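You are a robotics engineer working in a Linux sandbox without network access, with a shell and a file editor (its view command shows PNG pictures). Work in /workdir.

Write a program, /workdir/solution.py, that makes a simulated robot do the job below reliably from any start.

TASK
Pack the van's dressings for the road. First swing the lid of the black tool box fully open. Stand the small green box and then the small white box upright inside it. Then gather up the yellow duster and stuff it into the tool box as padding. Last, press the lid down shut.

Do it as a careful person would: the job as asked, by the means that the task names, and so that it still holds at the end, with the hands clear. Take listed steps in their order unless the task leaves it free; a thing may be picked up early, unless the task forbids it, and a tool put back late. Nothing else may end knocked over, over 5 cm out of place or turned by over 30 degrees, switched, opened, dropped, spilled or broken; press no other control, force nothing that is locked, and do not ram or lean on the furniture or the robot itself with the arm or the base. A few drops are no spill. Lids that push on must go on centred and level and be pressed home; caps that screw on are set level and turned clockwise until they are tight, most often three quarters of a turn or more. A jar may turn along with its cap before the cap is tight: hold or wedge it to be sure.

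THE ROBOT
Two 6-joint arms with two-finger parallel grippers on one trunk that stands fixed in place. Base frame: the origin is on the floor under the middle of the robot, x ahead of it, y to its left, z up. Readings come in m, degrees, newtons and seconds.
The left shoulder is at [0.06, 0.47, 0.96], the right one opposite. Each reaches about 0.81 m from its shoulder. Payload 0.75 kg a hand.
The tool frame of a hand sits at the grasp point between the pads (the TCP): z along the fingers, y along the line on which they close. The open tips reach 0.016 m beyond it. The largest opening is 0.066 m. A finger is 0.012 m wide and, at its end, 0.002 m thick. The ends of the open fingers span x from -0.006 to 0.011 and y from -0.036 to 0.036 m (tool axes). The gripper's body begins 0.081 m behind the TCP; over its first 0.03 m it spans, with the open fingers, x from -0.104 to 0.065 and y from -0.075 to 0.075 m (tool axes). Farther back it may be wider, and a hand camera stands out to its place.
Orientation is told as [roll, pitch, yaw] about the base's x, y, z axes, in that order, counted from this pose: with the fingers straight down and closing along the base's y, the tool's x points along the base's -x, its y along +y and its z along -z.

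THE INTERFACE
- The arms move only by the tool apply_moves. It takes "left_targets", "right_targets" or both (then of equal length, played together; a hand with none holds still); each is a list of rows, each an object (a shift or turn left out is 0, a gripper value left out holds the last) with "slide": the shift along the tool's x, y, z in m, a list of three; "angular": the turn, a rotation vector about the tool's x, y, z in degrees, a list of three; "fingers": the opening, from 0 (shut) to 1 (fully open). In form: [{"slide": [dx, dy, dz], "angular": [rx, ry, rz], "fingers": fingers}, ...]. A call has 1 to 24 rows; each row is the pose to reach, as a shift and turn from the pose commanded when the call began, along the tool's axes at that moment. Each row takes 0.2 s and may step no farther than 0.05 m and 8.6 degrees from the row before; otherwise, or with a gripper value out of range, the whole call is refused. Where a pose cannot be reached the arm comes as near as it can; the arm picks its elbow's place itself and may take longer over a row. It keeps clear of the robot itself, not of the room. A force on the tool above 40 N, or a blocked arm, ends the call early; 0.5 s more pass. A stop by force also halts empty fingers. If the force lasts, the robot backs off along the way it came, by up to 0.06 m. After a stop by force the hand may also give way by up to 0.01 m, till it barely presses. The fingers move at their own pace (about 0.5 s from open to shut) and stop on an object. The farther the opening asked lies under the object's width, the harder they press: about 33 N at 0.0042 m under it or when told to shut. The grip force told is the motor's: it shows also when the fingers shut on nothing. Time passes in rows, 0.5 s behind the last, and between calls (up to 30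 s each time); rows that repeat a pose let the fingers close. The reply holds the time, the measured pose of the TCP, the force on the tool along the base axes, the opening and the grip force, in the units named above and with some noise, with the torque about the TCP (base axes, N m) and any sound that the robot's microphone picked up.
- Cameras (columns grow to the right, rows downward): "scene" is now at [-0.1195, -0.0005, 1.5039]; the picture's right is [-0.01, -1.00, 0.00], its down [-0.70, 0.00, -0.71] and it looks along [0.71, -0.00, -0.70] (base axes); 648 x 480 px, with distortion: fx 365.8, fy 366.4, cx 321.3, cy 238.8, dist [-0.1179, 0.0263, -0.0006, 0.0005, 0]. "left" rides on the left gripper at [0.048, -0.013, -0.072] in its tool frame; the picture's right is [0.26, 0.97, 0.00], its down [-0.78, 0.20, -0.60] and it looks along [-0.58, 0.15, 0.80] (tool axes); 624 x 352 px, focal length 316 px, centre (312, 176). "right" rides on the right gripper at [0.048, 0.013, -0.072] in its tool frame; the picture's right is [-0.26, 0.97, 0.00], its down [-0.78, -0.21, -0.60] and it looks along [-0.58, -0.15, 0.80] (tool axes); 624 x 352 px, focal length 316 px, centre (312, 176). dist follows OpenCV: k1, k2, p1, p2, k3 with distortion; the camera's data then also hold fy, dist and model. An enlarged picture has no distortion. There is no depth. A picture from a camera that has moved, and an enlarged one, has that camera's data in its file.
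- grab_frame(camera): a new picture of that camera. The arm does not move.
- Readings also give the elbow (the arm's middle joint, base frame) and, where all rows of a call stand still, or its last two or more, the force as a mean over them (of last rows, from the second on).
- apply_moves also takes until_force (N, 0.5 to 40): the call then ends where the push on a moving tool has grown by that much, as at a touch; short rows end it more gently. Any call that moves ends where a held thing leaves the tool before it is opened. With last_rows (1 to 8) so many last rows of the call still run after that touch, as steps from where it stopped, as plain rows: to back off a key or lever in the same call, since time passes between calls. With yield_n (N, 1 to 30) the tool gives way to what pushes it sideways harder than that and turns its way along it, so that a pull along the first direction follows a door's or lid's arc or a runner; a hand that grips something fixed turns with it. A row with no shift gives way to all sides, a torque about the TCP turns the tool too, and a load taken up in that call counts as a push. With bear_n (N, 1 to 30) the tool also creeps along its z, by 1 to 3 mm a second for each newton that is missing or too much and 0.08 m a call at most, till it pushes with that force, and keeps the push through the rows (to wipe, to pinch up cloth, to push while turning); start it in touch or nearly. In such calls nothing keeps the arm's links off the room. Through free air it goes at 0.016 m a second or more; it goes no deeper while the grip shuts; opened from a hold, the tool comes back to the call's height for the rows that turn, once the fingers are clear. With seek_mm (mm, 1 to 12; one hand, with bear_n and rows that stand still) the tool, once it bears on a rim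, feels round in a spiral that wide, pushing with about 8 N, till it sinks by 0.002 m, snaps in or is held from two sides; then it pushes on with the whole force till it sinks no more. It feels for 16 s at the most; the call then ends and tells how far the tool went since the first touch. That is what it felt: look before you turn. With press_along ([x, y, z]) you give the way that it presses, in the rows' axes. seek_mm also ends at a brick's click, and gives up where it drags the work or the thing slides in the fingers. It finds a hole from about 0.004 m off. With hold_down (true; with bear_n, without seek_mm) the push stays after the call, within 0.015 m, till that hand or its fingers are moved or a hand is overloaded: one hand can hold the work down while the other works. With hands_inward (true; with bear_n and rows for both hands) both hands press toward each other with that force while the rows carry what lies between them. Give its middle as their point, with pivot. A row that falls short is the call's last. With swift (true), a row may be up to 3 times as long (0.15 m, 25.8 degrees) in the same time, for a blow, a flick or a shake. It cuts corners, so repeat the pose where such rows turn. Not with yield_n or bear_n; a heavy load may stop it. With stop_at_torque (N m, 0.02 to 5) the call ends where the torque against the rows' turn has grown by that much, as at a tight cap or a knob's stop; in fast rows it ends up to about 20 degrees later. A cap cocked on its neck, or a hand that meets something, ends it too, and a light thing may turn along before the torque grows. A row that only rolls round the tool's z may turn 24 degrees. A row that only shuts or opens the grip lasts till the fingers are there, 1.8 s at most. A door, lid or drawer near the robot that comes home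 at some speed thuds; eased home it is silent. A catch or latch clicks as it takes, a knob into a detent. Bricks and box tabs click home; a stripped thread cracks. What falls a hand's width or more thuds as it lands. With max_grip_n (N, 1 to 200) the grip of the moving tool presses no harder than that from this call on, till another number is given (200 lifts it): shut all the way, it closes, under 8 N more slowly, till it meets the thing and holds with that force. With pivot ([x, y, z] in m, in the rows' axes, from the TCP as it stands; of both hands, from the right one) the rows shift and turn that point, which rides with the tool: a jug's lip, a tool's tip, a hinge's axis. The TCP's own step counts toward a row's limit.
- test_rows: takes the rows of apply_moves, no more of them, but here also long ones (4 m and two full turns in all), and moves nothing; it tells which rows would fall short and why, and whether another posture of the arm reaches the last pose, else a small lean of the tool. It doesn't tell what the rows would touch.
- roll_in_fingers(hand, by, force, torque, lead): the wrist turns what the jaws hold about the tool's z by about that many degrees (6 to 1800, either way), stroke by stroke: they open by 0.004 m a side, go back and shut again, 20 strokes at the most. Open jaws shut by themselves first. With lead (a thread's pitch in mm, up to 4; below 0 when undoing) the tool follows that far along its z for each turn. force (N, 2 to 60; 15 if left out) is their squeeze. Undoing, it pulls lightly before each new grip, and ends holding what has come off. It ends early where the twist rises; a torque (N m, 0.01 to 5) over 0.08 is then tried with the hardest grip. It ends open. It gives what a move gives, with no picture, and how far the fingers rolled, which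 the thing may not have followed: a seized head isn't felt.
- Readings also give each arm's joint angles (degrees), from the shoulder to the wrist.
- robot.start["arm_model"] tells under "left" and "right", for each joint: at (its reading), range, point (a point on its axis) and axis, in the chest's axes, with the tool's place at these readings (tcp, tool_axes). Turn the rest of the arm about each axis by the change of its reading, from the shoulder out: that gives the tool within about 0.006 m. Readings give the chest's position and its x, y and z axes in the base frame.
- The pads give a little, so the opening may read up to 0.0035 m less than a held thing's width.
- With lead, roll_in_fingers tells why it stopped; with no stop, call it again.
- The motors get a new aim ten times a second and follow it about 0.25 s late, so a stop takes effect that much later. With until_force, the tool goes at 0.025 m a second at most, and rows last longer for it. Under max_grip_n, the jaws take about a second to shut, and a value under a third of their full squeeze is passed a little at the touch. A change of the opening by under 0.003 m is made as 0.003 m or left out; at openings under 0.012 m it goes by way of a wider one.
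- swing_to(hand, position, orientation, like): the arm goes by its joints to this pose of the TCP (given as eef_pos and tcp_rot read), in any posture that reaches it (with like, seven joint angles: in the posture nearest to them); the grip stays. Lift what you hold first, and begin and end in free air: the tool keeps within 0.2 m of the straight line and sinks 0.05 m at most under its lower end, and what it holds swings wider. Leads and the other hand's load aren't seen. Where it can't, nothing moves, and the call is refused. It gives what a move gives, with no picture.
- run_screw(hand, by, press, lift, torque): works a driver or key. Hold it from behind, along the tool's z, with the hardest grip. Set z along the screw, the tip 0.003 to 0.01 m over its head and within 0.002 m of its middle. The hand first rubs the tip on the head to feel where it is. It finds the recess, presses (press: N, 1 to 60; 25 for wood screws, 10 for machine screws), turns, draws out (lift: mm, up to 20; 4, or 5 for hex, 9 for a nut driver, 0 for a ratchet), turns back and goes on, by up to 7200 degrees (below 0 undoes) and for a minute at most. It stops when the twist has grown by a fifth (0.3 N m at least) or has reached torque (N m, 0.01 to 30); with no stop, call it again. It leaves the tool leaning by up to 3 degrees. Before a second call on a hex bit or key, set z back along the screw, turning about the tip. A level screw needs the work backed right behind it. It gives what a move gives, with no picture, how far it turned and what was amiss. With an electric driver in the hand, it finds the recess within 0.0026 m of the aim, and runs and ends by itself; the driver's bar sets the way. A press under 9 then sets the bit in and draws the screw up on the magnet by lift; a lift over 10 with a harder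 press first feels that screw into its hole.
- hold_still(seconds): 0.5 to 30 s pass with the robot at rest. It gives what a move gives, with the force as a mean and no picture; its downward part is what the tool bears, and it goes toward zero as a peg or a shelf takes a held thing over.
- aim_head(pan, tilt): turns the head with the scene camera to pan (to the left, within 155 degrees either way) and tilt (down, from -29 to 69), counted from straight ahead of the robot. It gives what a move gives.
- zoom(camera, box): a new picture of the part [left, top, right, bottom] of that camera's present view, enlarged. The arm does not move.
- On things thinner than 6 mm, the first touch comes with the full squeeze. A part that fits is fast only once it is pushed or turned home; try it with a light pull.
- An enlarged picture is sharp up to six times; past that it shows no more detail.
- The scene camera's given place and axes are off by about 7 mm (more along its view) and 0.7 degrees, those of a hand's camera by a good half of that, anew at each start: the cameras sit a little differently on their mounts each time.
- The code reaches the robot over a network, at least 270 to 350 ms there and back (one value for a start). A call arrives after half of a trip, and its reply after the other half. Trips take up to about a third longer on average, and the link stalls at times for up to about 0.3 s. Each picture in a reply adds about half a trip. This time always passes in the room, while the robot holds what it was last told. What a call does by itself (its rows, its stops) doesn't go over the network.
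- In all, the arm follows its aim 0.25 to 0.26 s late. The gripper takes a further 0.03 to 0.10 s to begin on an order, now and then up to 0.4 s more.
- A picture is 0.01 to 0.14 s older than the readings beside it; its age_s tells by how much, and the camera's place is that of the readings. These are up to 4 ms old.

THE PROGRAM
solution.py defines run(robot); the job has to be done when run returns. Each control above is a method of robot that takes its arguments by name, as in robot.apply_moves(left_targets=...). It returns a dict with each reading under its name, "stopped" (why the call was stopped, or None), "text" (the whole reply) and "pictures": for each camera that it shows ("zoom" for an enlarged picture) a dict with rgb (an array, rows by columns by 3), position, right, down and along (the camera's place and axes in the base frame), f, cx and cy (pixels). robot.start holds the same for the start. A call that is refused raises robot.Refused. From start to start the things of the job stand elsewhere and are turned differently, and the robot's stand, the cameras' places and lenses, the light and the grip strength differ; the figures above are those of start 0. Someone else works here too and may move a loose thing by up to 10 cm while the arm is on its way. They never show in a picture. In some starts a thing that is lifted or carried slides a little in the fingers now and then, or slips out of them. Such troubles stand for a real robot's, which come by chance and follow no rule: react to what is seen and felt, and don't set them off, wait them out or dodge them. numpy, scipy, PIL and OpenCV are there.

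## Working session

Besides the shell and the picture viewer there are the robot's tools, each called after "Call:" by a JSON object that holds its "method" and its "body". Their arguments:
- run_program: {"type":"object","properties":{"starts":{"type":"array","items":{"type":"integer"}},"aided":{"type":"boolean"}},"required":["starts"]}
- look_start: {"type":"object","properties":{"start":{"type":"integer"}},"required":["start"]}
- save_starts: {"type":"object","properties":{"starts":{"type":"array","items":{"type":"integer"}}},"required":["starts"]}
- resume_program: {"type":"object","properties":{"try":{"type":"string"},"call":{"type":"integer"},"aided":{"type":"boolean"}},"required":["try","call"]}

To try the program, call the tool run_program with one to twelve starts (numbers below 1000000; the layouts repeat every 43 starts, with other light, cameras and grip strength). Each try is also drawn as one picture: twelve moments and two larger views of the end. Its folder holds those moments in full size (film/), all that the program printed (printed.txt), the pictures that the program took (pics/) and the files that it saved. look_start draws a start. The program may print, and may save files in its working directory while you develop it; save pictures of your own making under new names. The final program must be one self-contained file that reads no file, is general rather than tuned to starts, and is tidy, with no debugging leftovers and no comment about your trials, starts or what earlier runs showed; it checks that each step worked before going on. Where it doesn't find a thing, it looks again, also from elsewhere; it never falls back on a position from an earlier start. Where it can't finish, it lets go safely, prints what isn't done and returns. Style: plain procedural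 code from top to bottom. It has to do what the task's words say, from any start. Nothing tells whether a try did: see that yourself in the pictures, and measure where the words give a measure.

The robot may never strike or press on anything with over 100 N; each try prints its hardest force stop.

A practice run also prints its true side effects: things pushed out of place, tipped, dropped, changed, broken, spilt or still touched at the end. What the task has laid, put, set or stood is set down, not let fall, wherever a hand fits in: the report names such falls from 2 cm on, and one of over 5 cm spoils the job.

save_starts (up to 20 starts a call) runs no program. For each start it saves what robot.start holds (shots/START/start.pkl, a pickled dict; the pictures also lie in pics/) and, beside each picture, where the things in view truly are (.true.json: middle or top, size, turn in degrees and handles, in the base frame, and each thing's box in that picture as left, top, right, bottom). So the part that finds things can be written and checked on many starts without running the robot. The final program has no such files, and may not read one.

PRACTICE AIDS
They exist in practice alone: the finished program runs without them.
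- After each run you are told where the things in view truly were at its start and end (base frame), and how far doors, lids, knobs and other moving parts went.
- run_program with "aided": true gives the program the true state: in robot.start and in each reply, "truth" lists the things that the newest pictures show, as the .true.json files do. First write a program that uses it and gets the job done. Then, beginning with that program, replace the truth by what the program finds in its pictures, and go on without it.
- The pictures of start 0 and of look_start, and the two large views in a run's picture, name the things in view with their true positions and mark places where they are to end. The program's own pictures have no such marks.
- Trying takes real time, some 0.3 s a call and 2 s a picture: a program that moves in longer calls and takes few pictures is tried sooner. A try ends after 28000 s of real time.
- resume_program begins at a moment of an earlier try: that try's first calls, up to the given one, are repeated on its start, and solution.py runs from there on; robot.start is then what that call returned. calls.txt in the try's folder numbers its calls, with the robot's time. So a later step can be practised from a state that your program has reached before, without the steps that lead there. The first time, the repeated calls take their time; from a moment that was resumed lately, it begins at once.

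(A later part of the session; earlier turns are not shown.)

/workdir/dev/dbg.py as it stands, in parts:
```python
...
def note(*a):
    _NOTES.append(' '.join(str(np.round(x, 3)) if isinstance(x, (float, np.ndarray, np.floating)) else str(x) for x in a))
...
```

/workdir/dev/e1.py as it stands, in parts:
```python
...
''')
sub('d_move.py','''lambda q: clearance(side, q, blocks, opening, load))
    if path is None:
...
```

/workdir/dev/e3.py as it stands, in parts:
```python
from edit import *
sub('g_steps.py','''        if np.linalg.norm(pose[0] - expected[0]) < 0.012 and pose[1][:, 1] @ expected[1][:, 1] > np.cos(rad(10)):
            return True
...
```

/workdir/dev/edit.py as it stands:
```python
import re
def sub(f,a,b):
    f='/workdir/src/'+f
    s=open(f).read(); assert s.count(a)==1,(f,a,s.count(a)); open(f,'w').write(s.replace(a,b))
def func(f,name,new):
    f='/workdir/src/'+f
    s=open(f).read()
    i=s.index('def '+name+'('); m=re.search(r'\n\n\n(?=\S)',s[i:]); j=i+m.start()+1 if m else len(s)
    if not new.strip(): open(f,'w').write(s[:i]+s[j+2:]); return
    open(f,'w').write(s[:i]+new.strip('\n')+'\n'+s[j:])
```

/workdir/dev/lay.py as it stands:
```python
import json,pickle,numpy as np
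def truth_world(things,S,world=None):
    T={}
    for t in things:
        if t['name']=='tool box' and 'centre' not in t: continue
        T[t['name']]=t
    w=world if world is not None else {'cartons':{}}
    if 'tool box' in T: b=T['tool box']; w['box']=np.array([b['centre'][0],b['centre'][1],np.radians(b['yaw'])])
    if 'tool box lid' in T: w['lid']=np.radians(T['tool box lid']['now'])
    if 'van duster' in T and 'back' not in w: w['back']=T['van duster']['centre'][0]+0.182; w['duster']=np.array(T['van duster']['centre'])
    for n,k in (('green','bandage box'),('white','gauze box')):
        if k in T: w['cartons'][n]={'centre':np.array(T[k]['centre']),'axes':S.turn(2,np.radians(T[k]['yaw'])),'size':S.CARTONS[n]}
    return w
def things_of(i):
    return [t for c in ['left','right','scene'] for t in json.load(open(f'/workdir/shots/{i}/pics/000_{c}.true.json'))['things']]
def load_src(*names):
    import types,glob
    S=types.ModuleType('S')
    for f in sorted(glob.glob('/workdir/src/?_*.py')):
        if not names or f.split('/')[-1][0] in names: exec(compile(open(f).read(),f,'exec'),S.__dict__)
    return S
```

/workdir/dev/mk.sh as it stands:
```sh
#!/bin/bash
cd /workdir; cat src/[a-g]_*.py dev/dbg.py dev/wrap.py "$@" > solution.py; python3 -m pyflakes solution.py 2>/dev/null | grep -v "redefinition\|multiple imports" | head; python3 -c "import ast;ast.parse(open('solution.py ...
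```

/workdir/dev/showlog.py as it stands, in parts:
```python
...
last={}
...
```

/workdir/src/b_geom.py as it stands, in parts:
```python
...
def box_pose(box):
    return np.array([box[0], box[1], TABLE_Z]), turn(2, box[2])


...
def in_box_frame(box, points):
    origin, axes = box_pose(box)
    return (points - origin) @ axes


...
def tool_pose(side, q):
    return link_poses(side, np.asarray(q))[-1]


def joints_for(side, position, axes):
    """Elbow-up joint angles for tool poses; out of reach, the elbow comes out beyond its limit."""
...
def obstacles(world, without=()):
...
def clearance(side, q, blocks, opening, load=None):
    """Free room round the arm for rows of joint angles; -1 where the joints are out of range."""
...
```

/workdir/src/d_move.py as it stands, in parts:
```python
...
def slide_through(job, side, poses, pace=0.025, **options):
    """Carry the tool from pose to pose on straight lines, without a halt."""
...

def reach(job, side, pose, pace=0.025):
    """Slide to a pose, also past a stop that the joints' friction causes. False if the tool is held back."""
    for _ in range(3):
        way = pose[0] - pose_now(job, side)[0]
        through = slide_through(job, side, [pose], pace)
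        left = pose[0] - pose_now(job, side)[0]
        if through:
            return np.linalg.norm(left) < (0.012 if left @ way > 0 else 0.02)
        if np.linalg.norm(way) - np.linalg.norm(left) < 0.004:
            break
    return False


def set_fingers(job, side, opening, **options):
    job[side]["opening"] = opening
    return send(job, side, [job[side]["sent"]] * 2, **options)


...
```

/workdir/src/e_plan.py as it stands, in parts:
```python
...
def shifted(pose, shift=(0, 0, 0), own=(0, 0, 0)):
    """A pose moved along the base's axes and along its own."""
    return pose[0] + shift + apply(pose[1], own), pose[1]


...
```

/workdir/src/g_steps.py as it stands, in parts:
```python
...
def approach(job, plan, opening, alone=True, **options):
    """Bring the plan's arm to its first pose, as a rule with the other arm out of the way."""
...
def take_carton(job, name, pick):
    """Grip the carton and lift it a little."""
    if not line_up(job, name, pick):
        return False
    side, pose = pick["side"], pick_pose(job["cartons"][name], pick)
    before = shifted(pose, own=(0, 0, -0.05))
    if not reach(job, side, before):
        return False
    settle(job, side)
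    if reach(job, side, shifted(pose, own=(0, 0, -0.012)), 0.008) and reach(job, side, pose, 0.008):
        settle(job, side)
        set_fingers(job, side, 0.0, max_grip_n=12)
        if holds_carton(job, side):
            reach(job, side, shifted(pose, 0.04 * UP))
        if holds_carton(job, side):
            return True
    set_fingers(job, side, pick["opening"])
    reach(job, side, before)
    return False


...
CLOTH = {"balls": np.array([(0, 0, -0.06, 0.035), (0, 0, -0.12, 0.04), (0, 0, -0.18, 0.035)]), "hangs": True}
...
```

Call:
{"method": "run_program", "body": {"starts": [152,160,155,159,162,163,164,165,166,167,168,169], "aided": true}}

```text
start 152: the program ran to its end; ended at 411 s after 165 calls; force stops 0; side effects: none; picture: runs/027_start152/film.png
truly, at the start (base frame, m): tool box lid middle [0.583, 0.121, 1.12], turned to 68.0 degrees (shut 0.0, open 105.0); bandage box middle [0.478, -0.139, 0.912], turned 14.0 degrees; tool box top [0.478, 0.12, 0.884], turned -90.0 degrees; gauze box middle [0.503, -0.294, 0.92], turned -45.0 degrees; van duster middle [0.523, 0.45, 0.881], its own corners [[0.334, 0.546, 0.882], [0.346, 0.344, 0.881], [0.704, 0.36, 0.881], [0.693, 0.562, 0.881]], 100% lying open; tool box middle [0.478, 0.12, 0.941], turned -90.0 degrees; torch middle [0.47, 0.65, 0.902], turned -70.0 degrees; loading list board middle [0.691, 0.5, 1.242], turned -90.0 degrees; gate key middle [0.691, -0.305, 1.25], turned -90.0 degrees; cleaning list board middle [0.691, 0.3, 1.242], turned -90.0 degrees
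truly, at the end (base frame, m): tool box lid middle [0.469, 0.13, 1.047], turned to -0.0 degrees (shut 0.0, open 105.0); bandage box middle [0.442, 0.253, 0.916], turned 122.0 degrees; gauze box middle [0.48, 0.153, 0.924], turned 151.0 degrees; van duster middle [0.481, 0.069, 0.906], its own corners [[0.465, 0.137, 0.889], [0.415, 0.108, 0.885], [0.446, 0.045, 0.885], [0.532, 0.079, 0.887]], 21% lying open; tool box middle [0.47, 0.13, 0.941], turned -91.0 degrees; torch middle [0.47, 0.65, 0.902], turned -70.0 degrees; loading list board middle [0.691, 0.5, 1.242], turned -90.0 degrees; gate key middle [0.691, -0.305, 1.25], turned -90.0 degrees
truly, parts that move: tool box lid turns from 0 (shut) to 105 (open) degrees: 68 at the start, -0 to 105 on the way, -0 at the end

start 160: the program ran to its end; ended at 453 s after 159 calls; force stops 0; side effects: none; picture: runs/027_start160/film.png
truly, at the start (base frame, m): tool box lid middle [0.313, -0.092, 1.12], turned to 68.0 degrees (shut 0.0, open 105.0); bandage box middle [0.382, -0.386, 0.912], turned -172.0 degrees; gauze box middle [0.379, -0.454, 0.92], turned -15.0 degrees; van duster middle [0.423, 0.35, 0.881], its own corners [[0.234, 0.446, 0.882], [0.246, 0.244, 0.881], [0.604, 0.26, 0.881], [0.593, 0.462, 0.881]], 100% lying open; tool box middle [0.397, -0.028, 0.941], turned 127.0 degrees; torch middle [0.37, 0.55, 0.902], turned -70.0 degrees; gate key middle [0.591, -0.405, 1.25], turned -90.0 degrees; loading list board middle [0.591, 0.4, 1.242], turned -90.0 degrees; kiosk key middle [0.591, -0.33, 1.25], turned -90.0 degrees; daily check board middle [0.591, 0.6, 1.242], turned -90.0 degrees; ramp key middle [0.591, -0.255, 1.25], turned -90.0 degrees; cleaning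 list board middle [0.591, 0.2, 1.242], turned -90.0 degrees
truly, at the end (base frame, m): tool box lid middle [0.398, -0.027, 1.047], turned to -0.0 degrees (shut 0.0, open 105.0); bandage box middle [0.333, 0.05, 0.916], turned 87.0 degrees; gauze box middle [0.389, -0.035, 0.924], turned -46.0 degrees; van duster middle [0.427, -0.077, 0.911], its own corners [[0.37, 0.02, 0.912], [0.378, -0.054, 0.885], [0.424, -0.135, 0.886], [0.441, -0.019, 0.885]], 26% lying open; tool box middle [0.397, -0.028, 0.941], turned 127.0 degrees; torch middle [0.37, 0.55, 0.902], turned -70.0 degrees; gate key middle [0.591, -0.405, 1.25], turned -90.0 degrees; loading list board middle [0.591, 0.4, 1.242], turned -90.0 degrees; kiosk key middle [0.591, -0.33, 1.25], turned -90.0 degrees; daily check board middle [0.591, 0.6, 1.242], turned -90.0 degrees; ramp key middle [0.591, -0.255, 1.25], turned -90.0 degrees; cleaning list board middle [0.591, 0.2, 1.242], turned -90.0 degrees
truly, parts that move: tool box lid turns from 0 (shut) to 105 (open) degrees: 68 at the start, -0 to 105 on the way, -0 at the end

start 155: the program ran to its end; ended at 329 s after 118 calls; force stops 0; side effects: none; picture: runs/027_start155/film.png
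truly, at the start (base frame, m): tool box lid middle [0.437, 0.126, 1.12], turned to 68.0 degrees (shut 0.0, open 105.0); bandage box middle [0.424, -0.432, 0.912], turned 17.0 degrees; tool box top [0.438, 0.021, 0.884], turned 0.0 degrees; gauze box middle [0.421, -0.323, 0.92], turned 175.0 degrees; van duster middle [0.473, 0.3, 0.881], its own corners [[0.284, 0.396, 0.882], [0.296, 0.194, 0.881], [0.654, 0.21, 0.881], [0.643, 0.412, 0.881]], 100% lying open; tool box middle [0.438, 0.021, 0.941], turned 0.0 degrees; torch middle [0.42, 0.5, 0.902], turned -70.0 degrees; gate key middle [0.641, -0.455, 1.25], turned -90.0 degrees; kiosk key middle [0.641, -0.38, 1.25], turned -90.0 degrees; daily check board middle [0.641, 0.55, 1.242], turned -90.0 degrees; loading list board middle [0.641, 0.35, 1.242], turned -90.0 degrees; ramp key middle [0.641, -0.305, 1.25], turned -90.0 degrees
truly, at the end (base frame, m): tool box lid middle [0.438, 0.02, 1.047], turned to -0.0 degrees (shut 0.0, open 105.0); bandage box middle [0.327, 0.057, 0.916], turned 104.0 degrees; gauze box middle [0.436, 0.04, 0.924], turned -136.0 degrees; van duster middle [0.378, -0.001, 0.916], its own corners [[0.284, 0.044, 0.923], [0.358, 0.047, 0.885], [0.333, -0.014, 0.887], [0.448, 0.01, 0.885]], 24% lying open; tool box middle [0.438, 0.021, 0.941], turned 0.0 degrees; torch middle [0.42, 0.5, 0.902], turned -70.0 degrees; gate key middle [0.641, -0.455, 1.25], turned -90.0 degrees; kiosk key middle [0.641, -0.38, 1.25], turned -90.0 degrees; daily check board middle [0.641, 0.55, 1.242], turned -90.0 degrees; loading list board middle [0.641, 0.35, 1.242], turned -90.0 degrees; ramp key middle [0.641, -0.305, 1.25], turned -90.0 degrees
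truly, parts that move: tool box lid turns from 0 (shut) to 105 (open) degrees: 68 at the start, -0 to 105 on the way, -0 at the end

start 159: the program ran to its end; ended at 370 s after 133 calls; force stops 0; side effects: none; picture: runs/027_start159/film.png
truly, at the start (base frame, m): tool box lid middle [0.49, 0.025, 1.12], turned to 68.0 degrees (shut 0.0, open 105.0); bandage box middle [0.247, -0.248, 0.912], turned -14.0 degrees; tool box top [0.385, 0.033, 0.884], turned -94.0 degrees; gauze box middle [0.317, -0.344, 0.92], turned -27.0 degrees; van duster middle [0.373, 0.4, 0.881], its own corners [[0.184, 0.496, 0.882], [0.196, 0.294, 0.881], [0.554, 0.31, 0.881], [0.543, 0.512, 0.881]], 100% lying open; tool box middle [0.385, 0.033, 0.941], turned -94.0 degrees; loading list board middle [0.541, 0.45, 1.242], turned -90.0 degrees; gate key middle [0.541, -0.355, 1.25], turned -90.0 degrees; torch middle [0.32, 0.6, 0.902], turned -70.0 degrees; kiosk key middle [0.541, -0.28, 1.25], turned -90.0 degrees; daily check board middle [0.541, 0.65, 1.242], turned -90.0 degrees; cleaning list board middle [0.541, 0.25, 1.242], turned -90.0 degrees; ramp key middle [0.541, -0.205, 1.25], turned -90.0 degrees
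truly, at the end (base frame, m): tool box lid middle [0.385, 0.033, 1.047], turned to -0.0 degrees (shut 0.0, open 105.0); bandage box middle [0.39, -0.09, 0.916], turned 118.0 degrees; tool box top [0.386, 0.033, 0.884], turned -92.0 degrees; gauze box middle [0.363, 0.014, 0.924], turned 102.0 degrees; van duster middle [0.386, 0.112, 0.903], its own corners [[0.393, 0.169, 0.885], [0.368, 0.104, 0.889], [0.345, 0.052, 0.919], [0.411, 0.076, 0.885]], 26% lying open; tool box middle [0.386, 0.033, 0.941], turned -92.0 degrees; loading list board middle [0.541, 0.45, 1.242], turned -90.0 degrees; gate key middle [0.541, -0.355, 1.25], turned -90.0 degrees; torch middle [0.32, 0.6, 0.902], turned -70.0 degrees; kiosk key middle [0.541, -0.28, 1.25], turned -90.0 degrees; daily check board middle [0.541, 0.65, 1.242], turned -90.0 degrees; cleaning list board middle [0.565, 0.25, 1.242], turned -90.0 degrees; ramp key middle [0.541, -0.205, 1.25], turned -90.0 degrees
truly, parts that move: tool box lid turns from 0 (shut) to 105 (open) degrees: 68 at the start, -0 to 104 on the way, -0 at the end

start 162: the program ran to its end; ended at 471 s after 183 calls; force stops 0; side effects: none; picture: runs/027_start162/film.png
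truly, at the start (base frame, m): tool box lid middle [0.513, 0.181, 1.12], turned to 68.0 degrees (shut 0.0, open 105.0); bandage box middle [0.5, -0.172, 0.912], turned 11.0 degrees; tool box top [0.496, 0.077, 0.884], turned -9.0 degrees; gauze box middle [0.422, -0.256, 0.92], turned -46.0 degrees; van duster middle [0.523, 0.45, 0.881], its own corners [[0.334, 0.546, 0.882], [0.346, 0.344, 0.881], [0.704, 0.36, 0.881], [0.693, 0.562, 0.881]], 100% lying open; tool box middle [0.496, 0.077, 0.941], turned -9.0 degrees; torch middle [0.47, 0.65, 0.902], turned -70.0 degrees; loading list board middle [0.691, 0.5, 1.242], turned -90.0 degrees; gate key middle [0.691, -0.305, 1.25], turned -90.0 degrees; cleaning list board middle [0.691, 0.3, 1.242], turned -90.0 degrees
truly, at the end (base frame, m): tool box lid middle [0.495, 0.076, 1.047], turned to -0.0 degrees (shut 0.0, open 105.0); bandage box middle [0.367, 0.117, 0.916], turned 128.0 degrees; tool box top [0.495, 0.077, 0.884], turned -9.0 degrees; gauze box middle [0.451, 0.075, 0.924], turned -32.0 degrees; van duster middle [0.558, 0.061, 0.911], its own corners [[0.548, 0.113, 0.886], [0.525, 0.109, 0.888], [0.553, 0.086, 0.885], [0.575, 0.021, 0.885]], 25% lying open; tool box middle [0.495, 0.077, 0.941], turned -9.0 degrees; torch middle [0.47, 0.65, 0.902], turned -70.0 degrees; loading list board middle [0.691, 0.5, 1.242], turned -90.0 degrees; gate key middle [0.691, -0.305, 1.25], turned -90.0 degrees; cleaning list board middle [0.692, 0.299, 1.242], turned -75.0 degrees
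truly, parts that move: tool box lid turns from 0 (shut) to 105 (open) degrees: 68 at the start, -0 to 105 on the way, -0 at the end

start 163: the program ran to its end; ended at 356 s after 139 calls; force stops 0; side effects: none; picture: runs/027_start163/film.png
truly, at the start (base frame, m): tool box lid middle [0.387, 0.05, 1.12], turned to 68.0 degrees (shut 0.0, open 105.0); bandage box middle [0.567, -0.227, 0.912], turned 10.0 degrees; gauze box middle [0.416, -0.35, 0.92], turned -94.0 degrees; van duster middle [0.573, 0.4, 0.881], its own corners [[0.384, 0.496, 0.882], [0.396, 0.294, 0.881], [0.754, 0.31, 0.881], [0.743, 0.512, 0.881]], 100% lying open; tool box middle [0.492, 0.042, 0.941], turned 86.0 degrees; torch middle [0.52, 0.6, 0.902], turned -70.0 degrees
truly, at the end (base frame, m): tool box lid middle [0.493, 0.042, 1.047], turned to -0.0 degrees (shut 0.0, open 105.0); bandage box middle [0.519, -0.014, 0.916], turned 56.0 degrees; tool box top [0.492, 0.042, 0.884], turned 86.0 degrees; gauze box middle [0.501, 0.161, 0.924], turned 83.0 degrees; van duster middle [0.493, 0.08, 0.902], its own corners [[0.482, 0.129, 0.901], [0.458, 0.093, 0.885], [0.499, 0.017, 0.904], [0.482, 0.11, 0.885]], 24% lying open; tool box middle [0.492, 0.042, 0.941], turned 86.0 degrees; torch middle [0.52, 0.6, 0.902], turned -70.0 degrees
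truly, parts that move: tool box lid turns from 0 (shut) to 105 (open) degrees: 68 at the start, -0 to 105 on the way, -0 at the end

start 164: the program ran to its end; ended at 436 s after 168 calls; force stops 0; side effects: none; picture: runs/027_start164/film.png
truly, at the start (base frame, m): tool box lid middle [0.492, -0.079, 1.12], turned to 68.0 degrees (shut 0.0, open 105.0); bandage box middle [0.394, -0.209, 0.912], turned 61.0 degrees; tool box top [0.507, 0.025, 0.884], turned 172.0 degrees; gauze box middle [0.48, -0.24, 0.92], turned 35.0 degrees; van duster middle [0.523, 0.4, 0.881], its own corners [[0.334, 0.496, 0.882], [0.346, 0.294, 0.881], [0.704, 0.31, 0.881], [0.693, 0.512, 0.881]], 100% lying open; tool box middle [0.507, 0.025, 0.941], turned 172.0 degrees; torch middle [0.47, 0.6, 0.902], turned -70.0 degrees; loading list board middle [0.691, 0.45, 1.242], turned -90.0 degrees; gate key middle [0.691, -0.355, 1.25], turned -90.0 degrees; daily check board middle [0.691, 0.65, 1.242], turned -90.0 degrees; kiosk key middle [0.691, -0.28, 1.25], turned -90.0 degrees
truly, at the end (base frame, m): tool box lid middle [0.507, 0.026, 1.047], turned to -0.0 degrees (shut 0.0, open 105.0); gauze box middle [0.498, 0.015, 0.924], turned -51.0 degrees; van duster middle [0.428, 0.046, 0.921], its own corners [[0.425, 0.069, 0.886], [0.378, 0.027, 0.892], [0.429, -0.003, 0.892], [0.45, 0.067, 0.885]], 25% lying open; tool box middle [0.507, 0.025, 0.941], turned 172.0 degrees; torch middle [0.47, 0.6, 0.902], turned -70.0 degrees; loading list board middle [0.691, 0.45, 1.242], turned -90.0 degrees; gate key middle [0.691, -0.355, 1.25], turned -90.0 degrees; kiosk key middle [0.691, -0.28, 1.25], turned -90.0 degrees; daily check board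 middle [0.691, 0.65, 1.242], turned -90.0 degrees
truly, parts that move: tool box lid turns from 0 (shut) to 105 (open) degrees: 68 at the start, -0 to 105 on the way, -0 at the end

start 165: the program ran to its end; ended at 566 s after 198 calls; force stops 1, the hardest at 40 N; side effects: none; picture: runs/027_start165/film.png
truly, at the start (base frame, m): tool box lid middle [0.367, -0.159, 1.12], turned to 68.0 degrees (shut 0.0, open 105.0); bandage box middle [0.272, -0.34, 0.912], turned 82.0 degrees; tool box top [0.365, -0.054, 0.884], turned -179.0 degrees; gauze box middle [0.343, -0.308, 0.92], turned -81.0 degrees; van duster middle [0.373, 0.4, 0.881], its own corners [[0.184, 0.496, 0.882], [0.196, 0.294, 0.881], [0.554, 0.31, 0.881], [0.543, 0.512, 0.881]], 100% lying open; tool box middle [0.365, -0.054, 0.941], turned -179.0 degrees; loading list board middle [0.541, 0.45, 1.242], turned -90.0 degrees; gate key middle [0.541, -0.355, 1.25], turned -90.0 degrees; torch middle [0.32, 0.6, 0.902], turned -70.0 degrees; daily check board middle [0.541, 0.65, 1.242], turned -90.0 degrees; kiosk key middle [0.541, -0.28, 1.25], turned -90.0 degrees; cleaning list board middle [0.541, 0.25, 1.242], turned -90.0 degrees; ramp key middle [0.541, -0.205, 1.25], turned -90.0 degrees
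truly, at the end (base frame, m): tool box lid middle [0.365, -0.052, 1.047], turned to -0.0 degrees (shut 0.0, open 105.0); gauze box middle [0.37, -0.045, 0.924], turned -36.0 degrees; van duster middle [0.472, -0.023, 0.913], its own corners [[0.466, -0.033, 0.885], [0.491, -0.004, 0.885], [0.417, -0.049, 0.885], [0.479, -0.018, 0.889]], 20% lying open; tool box middle [0.365, -0.053, 0.941], turned -179.0 degrees; loading list board middle [0.541, 0.45, 1.242], turned -90.0 degrees; gate key middle [0.541, -0.354, 1.25], turned -90.0 degrees; torch middle [0.32, 0.6, 0.902], turned -70.0 degrees; kiosk key middle [0.54, -0.279, 1.25], turned -91.0 degrees; daily check board middle [0.541, 0.65, 1.242], turned -90.0 degrees; cleaning list board middle [0.541, 0.25, 1.242], turned -90.0 degrees; ramp key middle [0.543, -0.204, 1.25], turned -89.0 degrees
truly, parts that move: tool box lid turns from 0 (shut) to 105 (open) degrees: 68 at the start, -0 to 105 on the way, -0 at the end

start 166: the program ran to its end; ended at 356 s after 140 calls; force stops 0; side effects: none; picture: runs/027_start166/film.png
truly, at the start (base frame, m): tool box lid middle [0.514, 0.04, 1.12], turned to 68.0 degrees (shut 0.0, open 105.0); bandage box middle [0.374, -0.267, 0.912], turned -71.0 degrees; tool box top [0.411, 0.064, 0.884], turned -103.0 degrees; gauze box middle [0.359, -0.382, 0.92], turned -107.0 degrees; van duster middle [0.473, 0.4, 0.881], its own corners [[0.284, 0.496, 0.882], [0.296, 0.294, 0.881], [0.654, 0.31, 0.881], [0.643, 0.512, 0.881]], 100% lying open; tool box middle [0.411, 0.064, 0.941], turned -103.0 degrees; torch middle [0.42, 0.6, 0.902], turned -70.0 degrees; loading list board middle [0.641, 0.45, 1.242], turned -90.0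 degrees; gate key middle [0.641, -0.355, 1.25], turned -90.0 degrees; kiosk key middle [0.641, -0.28, 1.25], turned -90.0 degrees; daily check board middle [0.641, 0.65, 1.242], turned -90.0 degrees; cleaning list board middle [0.641, 0.25, 1.242], turned -90.0 degrees; ramp key middle [0.641, -0.205, 1.25], turned -90.0 degrees
truly, at the end (base frame, m): tool box lid middle [0.408, 0.064, 1.047], turned to -0.0 degrees (shut 0.0, open 105.0); bandage box middle [0.447, 0.187, 0.916], turned 49.0 degrees; tool box top [0.409, 0.064, 0.884], turned -103.0 degrees; gauze box middle [0.394, 0.02, 0.924], turned -103.0 degrees; van duster middle [0.422, 0.123, 0.912], its own corners [[0.402, 0.112, 0.885], [0.423, 0.078, 0.885], [0.467, 0.176, 0.917], [0.391, 0.134, 0.885]], 20% lying open; tool box middle [0.409, 0.064, 0.941], turned -103.0 degrees; torch middle [0.42, 0.6, 0.902], turned -70.0 degrees; loading list board middle [0.641, 0.45, 1.242], turned -90.0 degrees; gate key middle [0.641, -0.355, 1.25], turned -90.0 degrees; kiosk key middle [0.641, -0.28, 1.25], turned -90.0 degrees; daily check board middle [0.641, 0.65, 1.242], turned -90.0 degrees; cleaning list board middle [0.649, 0.25, 1.242], turned -80.0 degrees; ramp key middle [0.641, -0.205, 1.25], turned -90.0 degrees
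truly, parts that move: tool box lid turns from 0 (shut) to 105 (open) degrees: 68 at the start, -0 to 105 on the way, -0 at the end

start 167: the program ran to its end; ended at 412 s after 170 calls; force stops 0; side effects: none; picture: runs/027_start167/film.png
truly, at the start (base frame, m): tool box lid middle [0.517, 0.094, 1.12], turned to 68.0 degrees (shut 0.0, open 105.0); bandage box middle [0.381, -0.193, 0.912], turned -178.0 degrees; tool box top [0.412, 0.105, 0.884], turned -96.0 degrees; gauze box middle [0.397, -0.329, 0.92], turned 172.0 degrees; van duster middle [0.473, 0.45, 0.881], its own corners [[0.284, 0.546, 0.882], [0.296, 0.344, 0.881], [0.654, 0.36, 0.881], [0.643, 0.562, 0.881]], 100% lying open; tool box middle [0.412, 0.105, 0.941], turned -96.0 degrees; torch middle [0.42, 0.65, 0.902], turned -70.0 degrees; loading list board middle [0.641, 0.5, 1.242], turned -90.0 degrees; gate key middle [0.641, -0.305, 1.25], turned -90.0 degrees; cleaning list board middle [0.641, 0.3, 1.242], turned -90.0 degrees; daily check board middle [0.641, 0.7, 1.242], turned -90.0 degrees; kiosk key middle [0.641, -0.23, 1.25], turned -90.0 degrees
truly, at the end (base frame, m): tool box lid middle [0.409, 0.107, 1.047], turned to -0.0 degrees (shut 0.0, open 105.0); gauze box middle [0.43, 0.123, 0.924], turned -53.0 degrees; van duster middle [0.401, 0.033, 0.906], its own corners [[0.398, 0.022, 0.888], [0.335, 0.026, 0.885], [0.396, -0.044, 0.886], [0.441, 0.078, 0.885]], 22% lying open; tool box middle [0.41, 0.107, 0.941], turned -96.0 degrees; torch middle [0.42, 0.65, 0.902], turned -70.0 degrees; loading list board middle [0.641, 0.5, 1.242], turned -90.0 degrees; gate key middle [0.641, -0.305, 1.25], turned -90.0 degrees; cleaning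 list board middle [0.659, 0.3, 1.242], turned -87.0 degrees; daily check board middle [0.641, 0.7, 1.242], turned -90.0 degrees; kiosk key middle [0.641, -0.23, 1.25], turned -90.0 degrees
truly, parts that move: tool box lid turns from 0 (shut) to 105 (open) degrees: 68 at the start, -0 to 105 on the way, -0 at the end

start 168: the program ran to its end; ended at 345 s after 142 calls; force stops 0; side effects: none; picture: runs/027_start168/film.png
truly, at the start (base frame, m): tool box lid middle [0.373, 0.052, 1.12], turned to 68.0 degrees (shut 0.0, open 105.0); bandage box middle [0.431, -0.264, 0.912], turned -156.0 degrees; gauze box middle [0.356, -0.369, 0.92], turned -132.0 degrees; van duster middle [0.473, 0.4, 0.881], its own corners [[0.284, 0.496, 0.882], [0.296, 0.294, 0.881], [0.654, 0.31, 0.881], [0.643, 0.512, 0.881]], 100% lying open; tool box middle [0.477, 0.036, 0.941], turned 81.0 degrees; torch middle [0.42, 0.6, 0.902], turned -70.0 degrees; loading list board middle [0.641, 0.45, 1.242], turned -90.0 degrees; gate key middle [0.641, -0.355, 1.25], turned -90.0 degrees; daily check board middle [0.641, 0.65, 1.242], turned -90.0 degrees; kiosk key middle [0.641, -0.28, 1.25], turned -90.0 degrees; cleaning list board middle [0.641, 0.25, 1.242], turned -90.0 degrees; ramp key middle [0.641, -0.205, 1.25], turned -90.0 degrees
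truly, at the end (base frame, m): tool box lid middle [0.478, 0.036, 1.047], turned to -0.0 degrees (shut 0.0, open 105.0); bandage box middle [0.517, -0.086, 0.916], turned 85.0 degrees; tool box top [0.477, 0.036, 0.884], turned 81.0 degrees; gauze box middle [0.487, 0.017, 0.924], turned -115.0 degrees; van duster middle [0.485, 0.107, 0.9], its own corners [[0.501, 0.145, 0.89], [0.46, 0.135, 0.893], [0.496, 0.062, 0.885], [0.517, 0.067, 0.885]], 27% lying open; tool box middle [0.477, 0.036, 0.941], turned 81.0 degrees; torch middle [0.42, 0.6, 0.902], turned -70.0 degrees; loading list board middle [0.641, 0.45, 1.242], turned -90.0 degrees; gate key middle [0.641, -0.355, 1.25], turned -90.0 degrees; daily check board middle [0.641, 0.65, 1.242], turned -90.0 degrees; kiosk key middle [0.641, -0.28, 1.25], turned -90.0 degrees; cleaning list board middle [0.641, 0.25, 1.242], turned -90.0 degrees; ramp key middle [0.641, -0.205, 1.25], turned -90.0 degrees
truly, parts that move: tool box lid turns from 0 (shut) to 105 (open) degrees: 68 at the start, -0 to 105 on the way, -0 at the end

start 169: the program ran to its end; ended at 431 s after 159 calls; force stops 0; side effects: none; picture: runs/027_start169/film.png
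truly, at the start (base frame, m): tool box lid middle [0.378, 0.092, 1.12], turned to 68.0 degrees (shut 0.0, open 105.0); bandage box middle [0.324, -0.232, 0.912], turned 106.0 degrees; gauze box middle [0.432, -0.203, 0.92], turned -38.0 degrees; van duster middle [0.473, 0.45, 0.881], its own corners [[0.284, 0.546, 0.882], [0.296, 0.344, 0.881], [0.654, 0.36, 0.881], [0.643, 0.562, 0.881]], 100% lying open; tool box middle [0.483, 0.096, 0.941], turned 92.0 degrees; torch middle [0.42, 0.65, 0.902], turned -70.0 degrees; loading list board middle [0.641, 0.5, 1.242], turned -90.0 degrees; gate key middle [0.641, -0.305, 1.25], turned -90.0 degrees; cleaning list board middle [0.641, 0.3, 1.242], turned -90.0 degrees; daily check board middle [0.641, 0.7, 1.242], turned -90.0 degrees; kiosk key middle [0.641, -0.23, 1.25], turned -90.0 degrees
truly, at the end (base frame, m): tool box lid middle [0.485, 0.096, 1.047], turned to -0.0 degrees (shut 0.0, open 105.0); bandage box middle [0.455, 0.23, 0.916], turned -83.0 degrees; gauze box middle [0.498, 0.143, 0.924], turned 98.0 degrees; van duster middle [0.479, 0.087, 0.907], its own corners [[0.466, 0.145, 0.885], [0.43, 0.11, 0.894], [0.47, 0.123, 0.885], [0.537, 0.075, 0.885]], 19% lying open; tool box middle [0.484, 0.096, 0.941], turned 92.0 degrees; torch middle [0.42, 0.65, 0.902], turned -70.0 degrees; loading list board middle [0.641, 0.5, 1.242], turned -90.0 degrees; gate key middle [0.641, -0.305, 1.25], turned -90.0 degrees; cleaning list board middle [0.641, 0.3, 1.242], turned -90.0 degrees; kiosk key middle [0.641, -0.23, 1.25], turned -90.0 degrees; daily check board middle [0.641, 0.7, 1.242], turned -90.0 degrees
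truly, parts that move: tool box lid turns from 0 (shut) to 105 (open) degrees: 68 at the start, -0 to 105 on the way, -0 at the end
```

```bash
cd /workdir/dev && python3 rep.py ../runs/027_*; cat ../src/[a-g]_*.py > /tmp/sol.py; python3 -m pyflakes /tmp/sol.py; awk 'length>120' /tmp/sol.py | wc -l
```

```text
027_start152 L23 b[-122  -30   36] t0 g[-23  10  44] t0 cloth max[130  93  38] box moved 12/12 F34 cpu51 162:click
     o o Tg14 Sg23 Tg20 Sg21 !measure_carton Tw48 Sw23 Tw20 Sw26 !measure_carton D23 c504/0 c281/0 c272/0 draw press 
027_start155 L26 b[-111   36   36] t0 g[-2 19 44] t0 cloth max[154  80  58] box moved 0/0 F33 cpu42 115:click
     o o Tg33 Sg22 !measure_carton Tw48 Sw19 !measure_carton D19 c776/0 c521/0 c425/0 press 
027_start159 L30 b[123   8  36] t0 g[ 20 -22  44] t0 cloth max[190  76  38] box moved 35/1 F33 cpu45 130:click
     o o shift o Tg19 Sg21 !measure_carton Tw48 Sw20 !measure_carton D21 c527/0 c438/0 c369/0 draw shift press 
027_start160 L31 b[101   4  36] t0 g[-1 11 44] t0 cloth max[120  86  32] box moved 0/0 F33 cpu84 150:click
     o o Tg11 Sg26 Tg14 !reach Sg23 !measure_carton Tw48 Sw23 Tw19 Sw21 !measure_carton D20 c0/0 c413/0 c214/0 press 
027_start162 L33 b[-133   19   36] t0 g[-43  -9  44] t0 cloth max[100  86  27] box moved 1/1 F34 cpu60 180:click
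     o o Tg33 Sg23 Tg20 Sg27 !measure_carton !measure_carton !measure_carton Tw48 Sw23 Tw21 Sw21 !measure_carton D23 c994/0 c482/0 c407/0 press 
027_start163 L34 b[-54 -31  36] t0 g[119  -1  44] t0 cloth max[96 90 12] box moved 0/0 F36 cpu47 136:click
     o o !measure_carton Tg17 Sg19 !measure_carton Tw48 Sw23 Tw22 Sw21 !measure_carton D26 c0/0 c394/0 c370/0 press 
027_start164 L35 b[109  28  36] t0 g[ 8 11 44] t0 cloth max[166  63  24] box moved 0/0 F35 cpu58 165:click
     o o Tg19 Sg33 Tg28 Sg22 !measure_carton Tw36 !reach !take_carton Tw19 Sw48 Tw27 Sw19 !measure_carton D27 c665/0 c475/0 c429/0 press 
027_start165 L36 b[ 93 -18  36] t0 g[-5 -8 44] t0 cloth max[186  92  13] box moved 1/1 F39 cpu101 46:stopped in row 2 (right hand): the force 195:click
     o o !measure_carton Tg16 !take_carton !measure_carton Tg13 !take_carton !measure_carton Tg9 !reach !reach !take_carton !measure_carton Tg12 Sg13 !measure_carton Tw22 Sw11 Tw19 Sw19 !measure_carton D23 c589/0 c222/0 c379/0 press 
027_start166 L37 b[-128    9   36] t0 g[46 -5 44] t0 cloth max[129  55  36] box moved 2/2 F38 cpu42 137:click
     o o Tg33 Sg23 Tg18 Sg21 !measure_carton Tw48 Sw21 !measure_carton D20 c449/0 c313/0 c397/0 press 
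027_start167 L38 b[-127   14   36] t0 g[-18  18  44] t0 cloth max[148  67  19] box moved 2/2 F29 cpu54 160:click
     o o Tg27 Sg23 Sg23 Tg18 Sg21 !measure_carton Tw48 Sw23 Tw20 Sw29 !measure_carton !take_duster D28 c465/0 c367/0 c274/0 press 
027_start168 L39 b[-114  -59   36] t0 g[-17 -13  44] t0 cloth max[187  73  18] box moved 0/0 F33 cpu45 139:click
     o o Tg20 Sg18 !measure_carton Tw48 Sw22 !measure_carton !take_duster !take_duster D26 c0/0 c496/0 c446/0 press 
027_start169 L40 b[135  24  36] t0 g[ 46 -16  44] t0 cloth max[83 79 11] box moved 1/1 F32 cpu68 156:click
     o o Tg20 !line_up !take_carton Tg32 Sg23 Tg23 Sg15 !measure_carton Tw34 Sw23 Tw23 Sw16 !measure_carton D17 c0/0 c294/0 c351/0 press 
0
python3.13: No module named pyflakes
```

```bash
cd /workdir/dev && python3 showlog.py ../runs/027_start165 18 72 2>/dev/null | grep -v "lying\|fitbox\|plan_look" | cut -c1-150; cat > brd.py <<'E'
import pickle,sys,numpy as np
for r in sys.argv[1:]:
    L=pickle.load(open(r+'/log.pkl','rb')); first={}; last={}; ev=[]; tag=''
    for i,d in enumerate(L):
        for n in d['note']:
            if n.split()[0] in('TAKE','STAND','DROP','plan_lid_push','plan_lid_pinch','plan_lid_press','plan_look','plan_duster_lift','plan_box_shift'): tag=n.split()[0]
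        for t in d.get('truth',[]):
            n=t['name']
            if 'centre' not in t or not any(k in n for k in('board','key','torch')): continue
            v=np.array([*np.array(t['centre'])*1e3,t['yaw']]); first.setdefault(n,v); last.setdefault(n,v)
            if np.abs(v-last[n]).max()>4: ev.append('%d(%s) %s %dmm %ddeg'%(i+1,tag,n[:8],np.linalg.norm((v-first[n])[:3]),(v-first[n])[3])); last[n]=v
    if ev: print(r[-12:],'L%d'%(int(r.split('start')[-1])%43),*ev,sep=' | ')
E
python3 brd.py ../runs/02[347]_*
```

```text
   # fit green up [ 0.271 -0.338  0.912] 81 0.77 0.00
   # measure_carton green -> True
18 zoom scene
19 zoom scene
   # fit white up [ 0.211 -0.424  0.92 ] 9 0.34 0.12
   # print white 0.304 -1.0
   # measure_carton white -> False
20 ap r 41.9 [360 -325 1007] e [-2 0 -2] F [2 -1 6] g66.0/0
21 grab_frame right
   # fit white up [ 0.338 -0.311  0.926] 98 0.86 0.01
   # measure_carton white -> True
   # choose_end -> 1
   # TAKE green right room 0.016
   # plan_peek green right room 0.038 pick None cpu 0.0
22 ap r 66.3 [268 -346 1008] e [-2 -1 -2] F [12 1 4] g66.0/0
23 grab_frame right
   # fit green up [ 0.267 -0.336  0.91 ] 81 0.91 0.01
   # measure_carton green -> True
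   # line_up green -> True
24 ap r 70.9 [260 -379 969] e [-2 -1 -2] F [1 2 8] g66.0/0 G[276 -276 912]84/0
25 ap r 74.0 [263 -360 936] e [-2 -1 -2] F [0 -2 7] g66.0/0
26 ap r 75.8 [264 -354 926] e [-2 0 -2] F [1 -2 9] g66.0/0
27 ap r 81.3 [264 -354 924] e [-2 0 -3] F [0 -2 6] g0.0/26
28 ap r 83.8 [263 -353 924] e [-2 1 -3] F [0 2 0] g66.0/0
29 ap r 85.6 [260 -379 969] e [-1 -1 -1] F [3 3 -12] g66.0/0
   # take_carton green -> False
30 ap r 90.7 [298 -470 1156] e [-2 0 -1] F [-10 -2 -12] g66.0/0
31 zoom scene
32 zoom scene
   # fit green up [ 0.282 -0.301  0.912] 140 0.37 0.12
   # print green 0.51 1.0
   # fit green up [ 0.283 -0.302  0.913] 140 0.38 0.12
   # print green 0.536 1.0
   # measure_carton green -> False
33 ap r 99.0 [267 -367 997] e [-2 -1 -3] F [12 -3 2] g66.0/0
34 ap r 100.3 [268 -367 998] e [-1 -1 -2] F [1 -1 -9] g66.0/0
35 grab_frame right
   # fit green up [ 0.261 -0.27   0.9  ] 108 0.73 0.12
   # print green 0.322 -1.0
   # measure_carton green -> True
36 ap r 105.2 [251 -300 986] e [-2 -1 -2] F [12 0 3] g66.0/0
37 grab_frame right
   # fit green up [ 0.273 -0.271  0.911] 88 0.94 0.11
   # measure_carton green -> True
   # TAKE green right room 0.013
   # plan_peek green right room 0.017 pick None cpu 0.0
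38 ap r 112.8 [251 -300 987] e [-2 -1 -2] F [10 -1 2] g57.4/0
39 ap r 115.3 [246 -282 1007] e [-1 0 -1] F [2 -1 -7] g57.4/0
40 grab_frame right
   # fit green up [ 0.275 -0.278  0.906] 84 0.96 0.01
   # measure_carton green -> True
   # line_up green -> True
41 ap r 119.4 [249 -314 973] e [-1 -1 -2] F [11 7 4] g57.4/0
42 ap r 122.7 [263 -297 944] e [-2 0 0] F [-2 0 11] g57.6/0 G[277 -275 913]84/1
43 ap r 124.5 [272 -292 942] e [3 -1 8] F [-4 -8 20] g55.6/3 G[282 -269 914]84/8
44 ap r 125.8 [272 -292 941] e [3 0 7] F [-7 -15 22] g56.4/5 G[281 -268 914]84/9
45 ap r 127.0 [273 -291 940] e [3 1 6] F [-10 -18 28] g56.8/6 G[282 -267 914]84/10
46 ap r 128.4 [274 -289 942] e [5 2 8] F [0 1 0] g55.4/1 G[282 -266 915]84/11 stops so far: 1, the hardest at 40 N stopped in row 2 (right hand): the 
47 sw r 129.5 [273 -289 942] e [0 0 0] F [3 4 -1] g58.6/0 G[282 -266 916]84/12 stops so far: 1, the hardest at 40 N
48 ap r 135.5 [274 -289 945] e [1 0 3] F [1 1 2] g39.4/9 G[280 -265 915]83/8 stops so far: 1, the hardest at 40 N
49 ap r 137.1 [268 -292 973] e [-1 -1 -1] F [3 2 -12] g23.6/0 G[278 -267 912]86/0 stops so far: 1, the hardest at 40 N
50 ap r 139.0 [268 -292 974] e [-1 0 0] F [-1 1 2] g56.4/0 stops so far: 1, the hardest at 40 N
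51 ap r 140.7 [248 -312 974] e [-2 0 -2] F [11 9 1] g56.4/0 stops so far: 1, the hardest at 40 N
   # take_carton green -> False
52 ap r 145.1 [298 -470 1156] e [-1 0 0] F [-10 2 -13] g56.4/0 stops so far: 1, the hardest at 40 N
53 zoom scene
54 zoom scene
   # fit green up [ 0.27  -0.258  0.912] 89 0.28 0.03
   # print green 0.696 -1.0
   # fit green up [ 0.27  -0.258  0.913] 89 0.28 0.03
   # print green 0.691 -1.0
   # measure_carton green -> False
55 ap r 150.4 [298 -470 1156] e [-1 0 -1] F [-1 0 -2] g66.0/0 stops so far: 1, the hardest at 40 N
56 ap r 155.8 [258 -316 1041] e [-2 -1 -3] F [13 -2 5] g66.0/0 stops so far: 1, the hardest at 40 N
57 ap r 157.1 [259 -316 1042] e [0 0 -1] F [-10 -2 -7] g66.0/0 stops so far: 1, the hardest at 40 N
58 grab_frame right
   # fit green up [ 0.272 -0.262  0.912] 87 0.95 0.02
   # measure_carton green -> True
   # TAKE green right room 0.009
   # plan_peek green right room 0.012 pick None cpu 0.0
59 ap r 165.1 [260 -316 1043] e [0 0 -1] F [-8 -3 -6] g56.0/0 stops so far: 1, the hardest at 40 N
60 ap r 167.8 [249 -279 1007] e [-1 -1 -3] F [8 4 6] g56.0/0 stops so far: 1, the hardest at 40 N
61 ap r 169.0 [250 -279 1008] e [0 -1 -2] F [0 -3 -7] g56.0/0 stops so far: 1, the hardest at 40 N
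62 grab_frame right
   # fit green up [ 0.276 -0.269  0.906] 85 0.96 0.00
   # measure_carton green -> True
   # line_up green -> True
63 ap r 173.4 [251 -308 975] e [-3 -2 -2] F [9 9 5] g56.0/0 stops so far: 1, the hardest at 40 N
64 ap r 174.6 [253 -307 976] e [0 -1 0] F [-10 -4 -4] g56.0/0 stops so far: 1, the hardest at 40 N
65 ap r 177.8 [266 -291 944] e [-2 -1 -1] F [0 -2 10] g56.0/0 G[279 -265 912]86/0 stops so far: 1, the hardest at 40 N
66 ap r 179.7 [274 -286 942] e [3 -1 6] F [-3 -8 18] g56.8/2 G[283 -260 914]86/8 stops so far: 1, the hardest at 40 N
67 ap r 180.9 [273 -285 941] e [1 0 6] F [-10 -13 21] g57.4/5 G[283 -259 914]86/7 stops so far: 1, the hardest at 40 N
68 ap r 182.2 [274 -284 940] e [2 1 6] F [-13 -12 26] g57.6/5 G[283 -258 914]86/9 stops so far: 1, the hardest at 40 N
69 ap r 183.4 [275 -284 940] e [3 1 5] F [-11 -14 31] g58.0/6 G[284 -257 914]86/11 stops so far: 1, the hardest at 40 N
70 ap r 189.5 [277 -283 942] e [6 3 7] F [-6 -13 36] g44.6/9 G[280 -254 914]85/10 stops so far: 1, the hardest at 40 N
71 ap r 191.5 [267 -286 962] e [-5 -1 -13] F [3 2 -10] g25.6/0 G[275 -255 912]86/0 stops so far: 1, the hardest at 40 N
   # reach right -> False
72 ap r 193.6 [267 -285 963] e [-5 0 -13] F [-2 1 -2] g56.0/0 stops so far: 1, the hardest at 40 N
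023_start145 | L16 | 12(plan_lid_push) cleaning 13mm -1deg
023_start147 | L18 | 13(plan_lid_push) cleaning 12mm 2deg
024_start152 | L23 | 12(plan_lid_push) cleaning 18mm 0deg
024_start161 | L32 | 12(plan_lid_push) cleaning 10mm -2deg
027_start152 | L23 | 12(plan_lid_push) cleaning 18mm 0deg
027_start159 | L30 | 12(plan_lid_push) cleaning 19mm 2deg | 19(plan_box_shift) cleaning 24mm 0deg
027_start162 | L33 | 14(plan_lid_push) cleaning 25mm 15deg | 175(plan_lid_pinch) cleaning 1mm 15deg
027_start165 | L36 | 12(plan_lid_push) ramp key 14mm 4deg | 188(plan_lid_pinch) ramp key 2mm 1deg
027_start166 | L37 | 12(plan_lid_push) cleaning 8mm 10deg
027_start167 | L38 | 13(plan_lid_push) cleaning 18mm 3deg
```

```bash
cd /workdir/dev && cat > pk.py <<'E'
import pickle,sys,numpy as np
from lay import *
S=load_src('a','b'); R=[]
def lag(d):
    s=d['side']; q=np.radians(np.delete(d[s+'_joint angles'],2))*([1]*6 if s=='right' else [-1,1,1,-1,1,-1])
    p,a=S.tool_pose(s,d['want'][s]); e=(S.tool_pose(s,q)[0]-p)*1e3; return np.linalg.norm(e),-e@a[:,2]
for r in sys.argv[1:]:
    L=pickle.load(open(r+'/log.pkl','rb'))
    for i,d in enumerate(L):
        if d['args'].get('max_grip_n')==12:
            j=i-1
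            while L[j]['rows']==2 and L[j-1]['tag']=='apply_moves' and np.allclose(L[j]['want'][d['side']],L[j-1]['want'][d['side']]): j-=1
            ok=[n for e in L[i+1:i+7] for n in e['note'] if n.startswith('take_carton')]
            R.append((r[-12:],i+1,[lag(e) for e in L[j:i]],ok[0][-5:] if ok else '?',d[d['side']+'_grip_width']*1e3))
a=np.array([x[2][0] for x in R]); b=np.array([x[2][-1] for x in R])
print(len(R),'first',np.percentile(a,[50,90,97,100],0).round(1).T.tolist(),'last',np.percentile(b,[50,90,97,100],0).round(1).T.tolist())
for x in R:
    if x[2][0][0]>6.5 or x[2][-1][0]>4.5 or 'True' not in x[3]: print(x[0],x[1],*['%.0f/%.0f'%v for v in x[2]],x[3],'%.0f'%x[4])
E
python3 pk.py ../runs/02[3-7]_*
```

```text
163 first [[2.8, 4.9, 7.8, 10.2], [-1.2, 0.8, 2.5, 4.7]] last [[1.9, 2.8, 2.9, 5.8], [-0.8, 0.8, 1.7, 2.3]]
023_start130 33 10/-10 1/-1  True 40
023_start136 53 3/-2 4/-3 1/-0 False 39
024_start149 26 3/-2 False 39
024_start150 51 7/-7 1/-0  True 39
024_start151 102 8/-8 1/0  True 39
025_start135 115 7/-5 1/-1  True 40
027_start160 26 7/-7 2/-2  True 41
027_start162 124 8/-5 2/-1  True 41
027_start163 79 7/-7 0/0  True 39
027_start165 27 3/-2 False 0
027_start165 48 0/0 False 39
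027_start165 70 7/5 6/4 6/3 6/2 False 45
027_start166 47 9/-9 1/-1  True 39
027_start168 29 8/-8 2/1  True 39
027_start169 55 8/-8 3/-2  True 39
```

```bash
cd /workdir/dev && cat > e6.py <<'E'
from edit import *
sub('d_move.py','def reach(job, side, pose, pace=0.025):','def reach(job, side, pose, pace=0.025, within=0.012):')
sub('d_move.py','< (0.012 if left @ way > 0 else 0.02)','< (within if left @ way > 0 else 0.02)')
sub('g_steps.py','and reach(job, side, pose, 0.008):','and reach(job, side, pose, 0.008, 0.006):')
E
python3 e6.py; python3 brd.py $(ls -d ../runs/0[12]*_start{33,76,37,80,36,79} 2>/dev/null) 2>&1 | tail -5; cat > exp6.py <<'E'


_lower2 = lower_duster
def lower_duster(job, plan):
    if job.get('spoiled'): return _lower2(job, plan)
    job['spoiled'] = True; side = plan['side']; rng = np.random.default_rng(int(job['box'][0] * 1e6))
    foot = in_box_frame(job['box'], plan['poses'][-1][0]); best = None
    left = np.sign(box_pose(job['box'])[1][1, 0])
    for x, y in ((foot[0], -0.085), (np.sign(foot[0]) * 0.185, 0.0), (foot[0], -0.07), (np.sign(foot[0]) * 0.17, -0.03)):
        shift = box_pose(job['box'])[1] @ [x - foot[0], y, 0]
        poses = [shifted(p, shift) for p in plan['poses'][:3]]
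        room = min(clearance(side, joints_for(side, *p), obstacles(job), 0.03)[0] for p in poses)
        score = min(room, 0.012) + 0.003 * rng.random()
        if best is None or score > best[0]: best = (score, poses, x, y, room)
    note('SPOIL', *best[2:])
    approach(job, {**plan, 'poses': best[1]}, 0.0, load=CLOTH, pace=0.025)
    slide_through(job, side, best[1][1:], 0.012); set_fingers(job, side, 0.03); slide_through(job, side, best[1][:1], 0.015)
E
./mk.sh dev/exp6.py
```

```text
/013_start33 | L33 | 10(plan_lid_push) cleaning 25mm 18deg | 10(plan_lid_push) loading  8mm 0deg | 12(plan_lid_push) loading  4mm 0deg | 28(plan_lid_pinch) cleaning 2mm 18deg
/022_start36 | L36 | 13(plan_lid_push) ramp key 20mm 3deg
```

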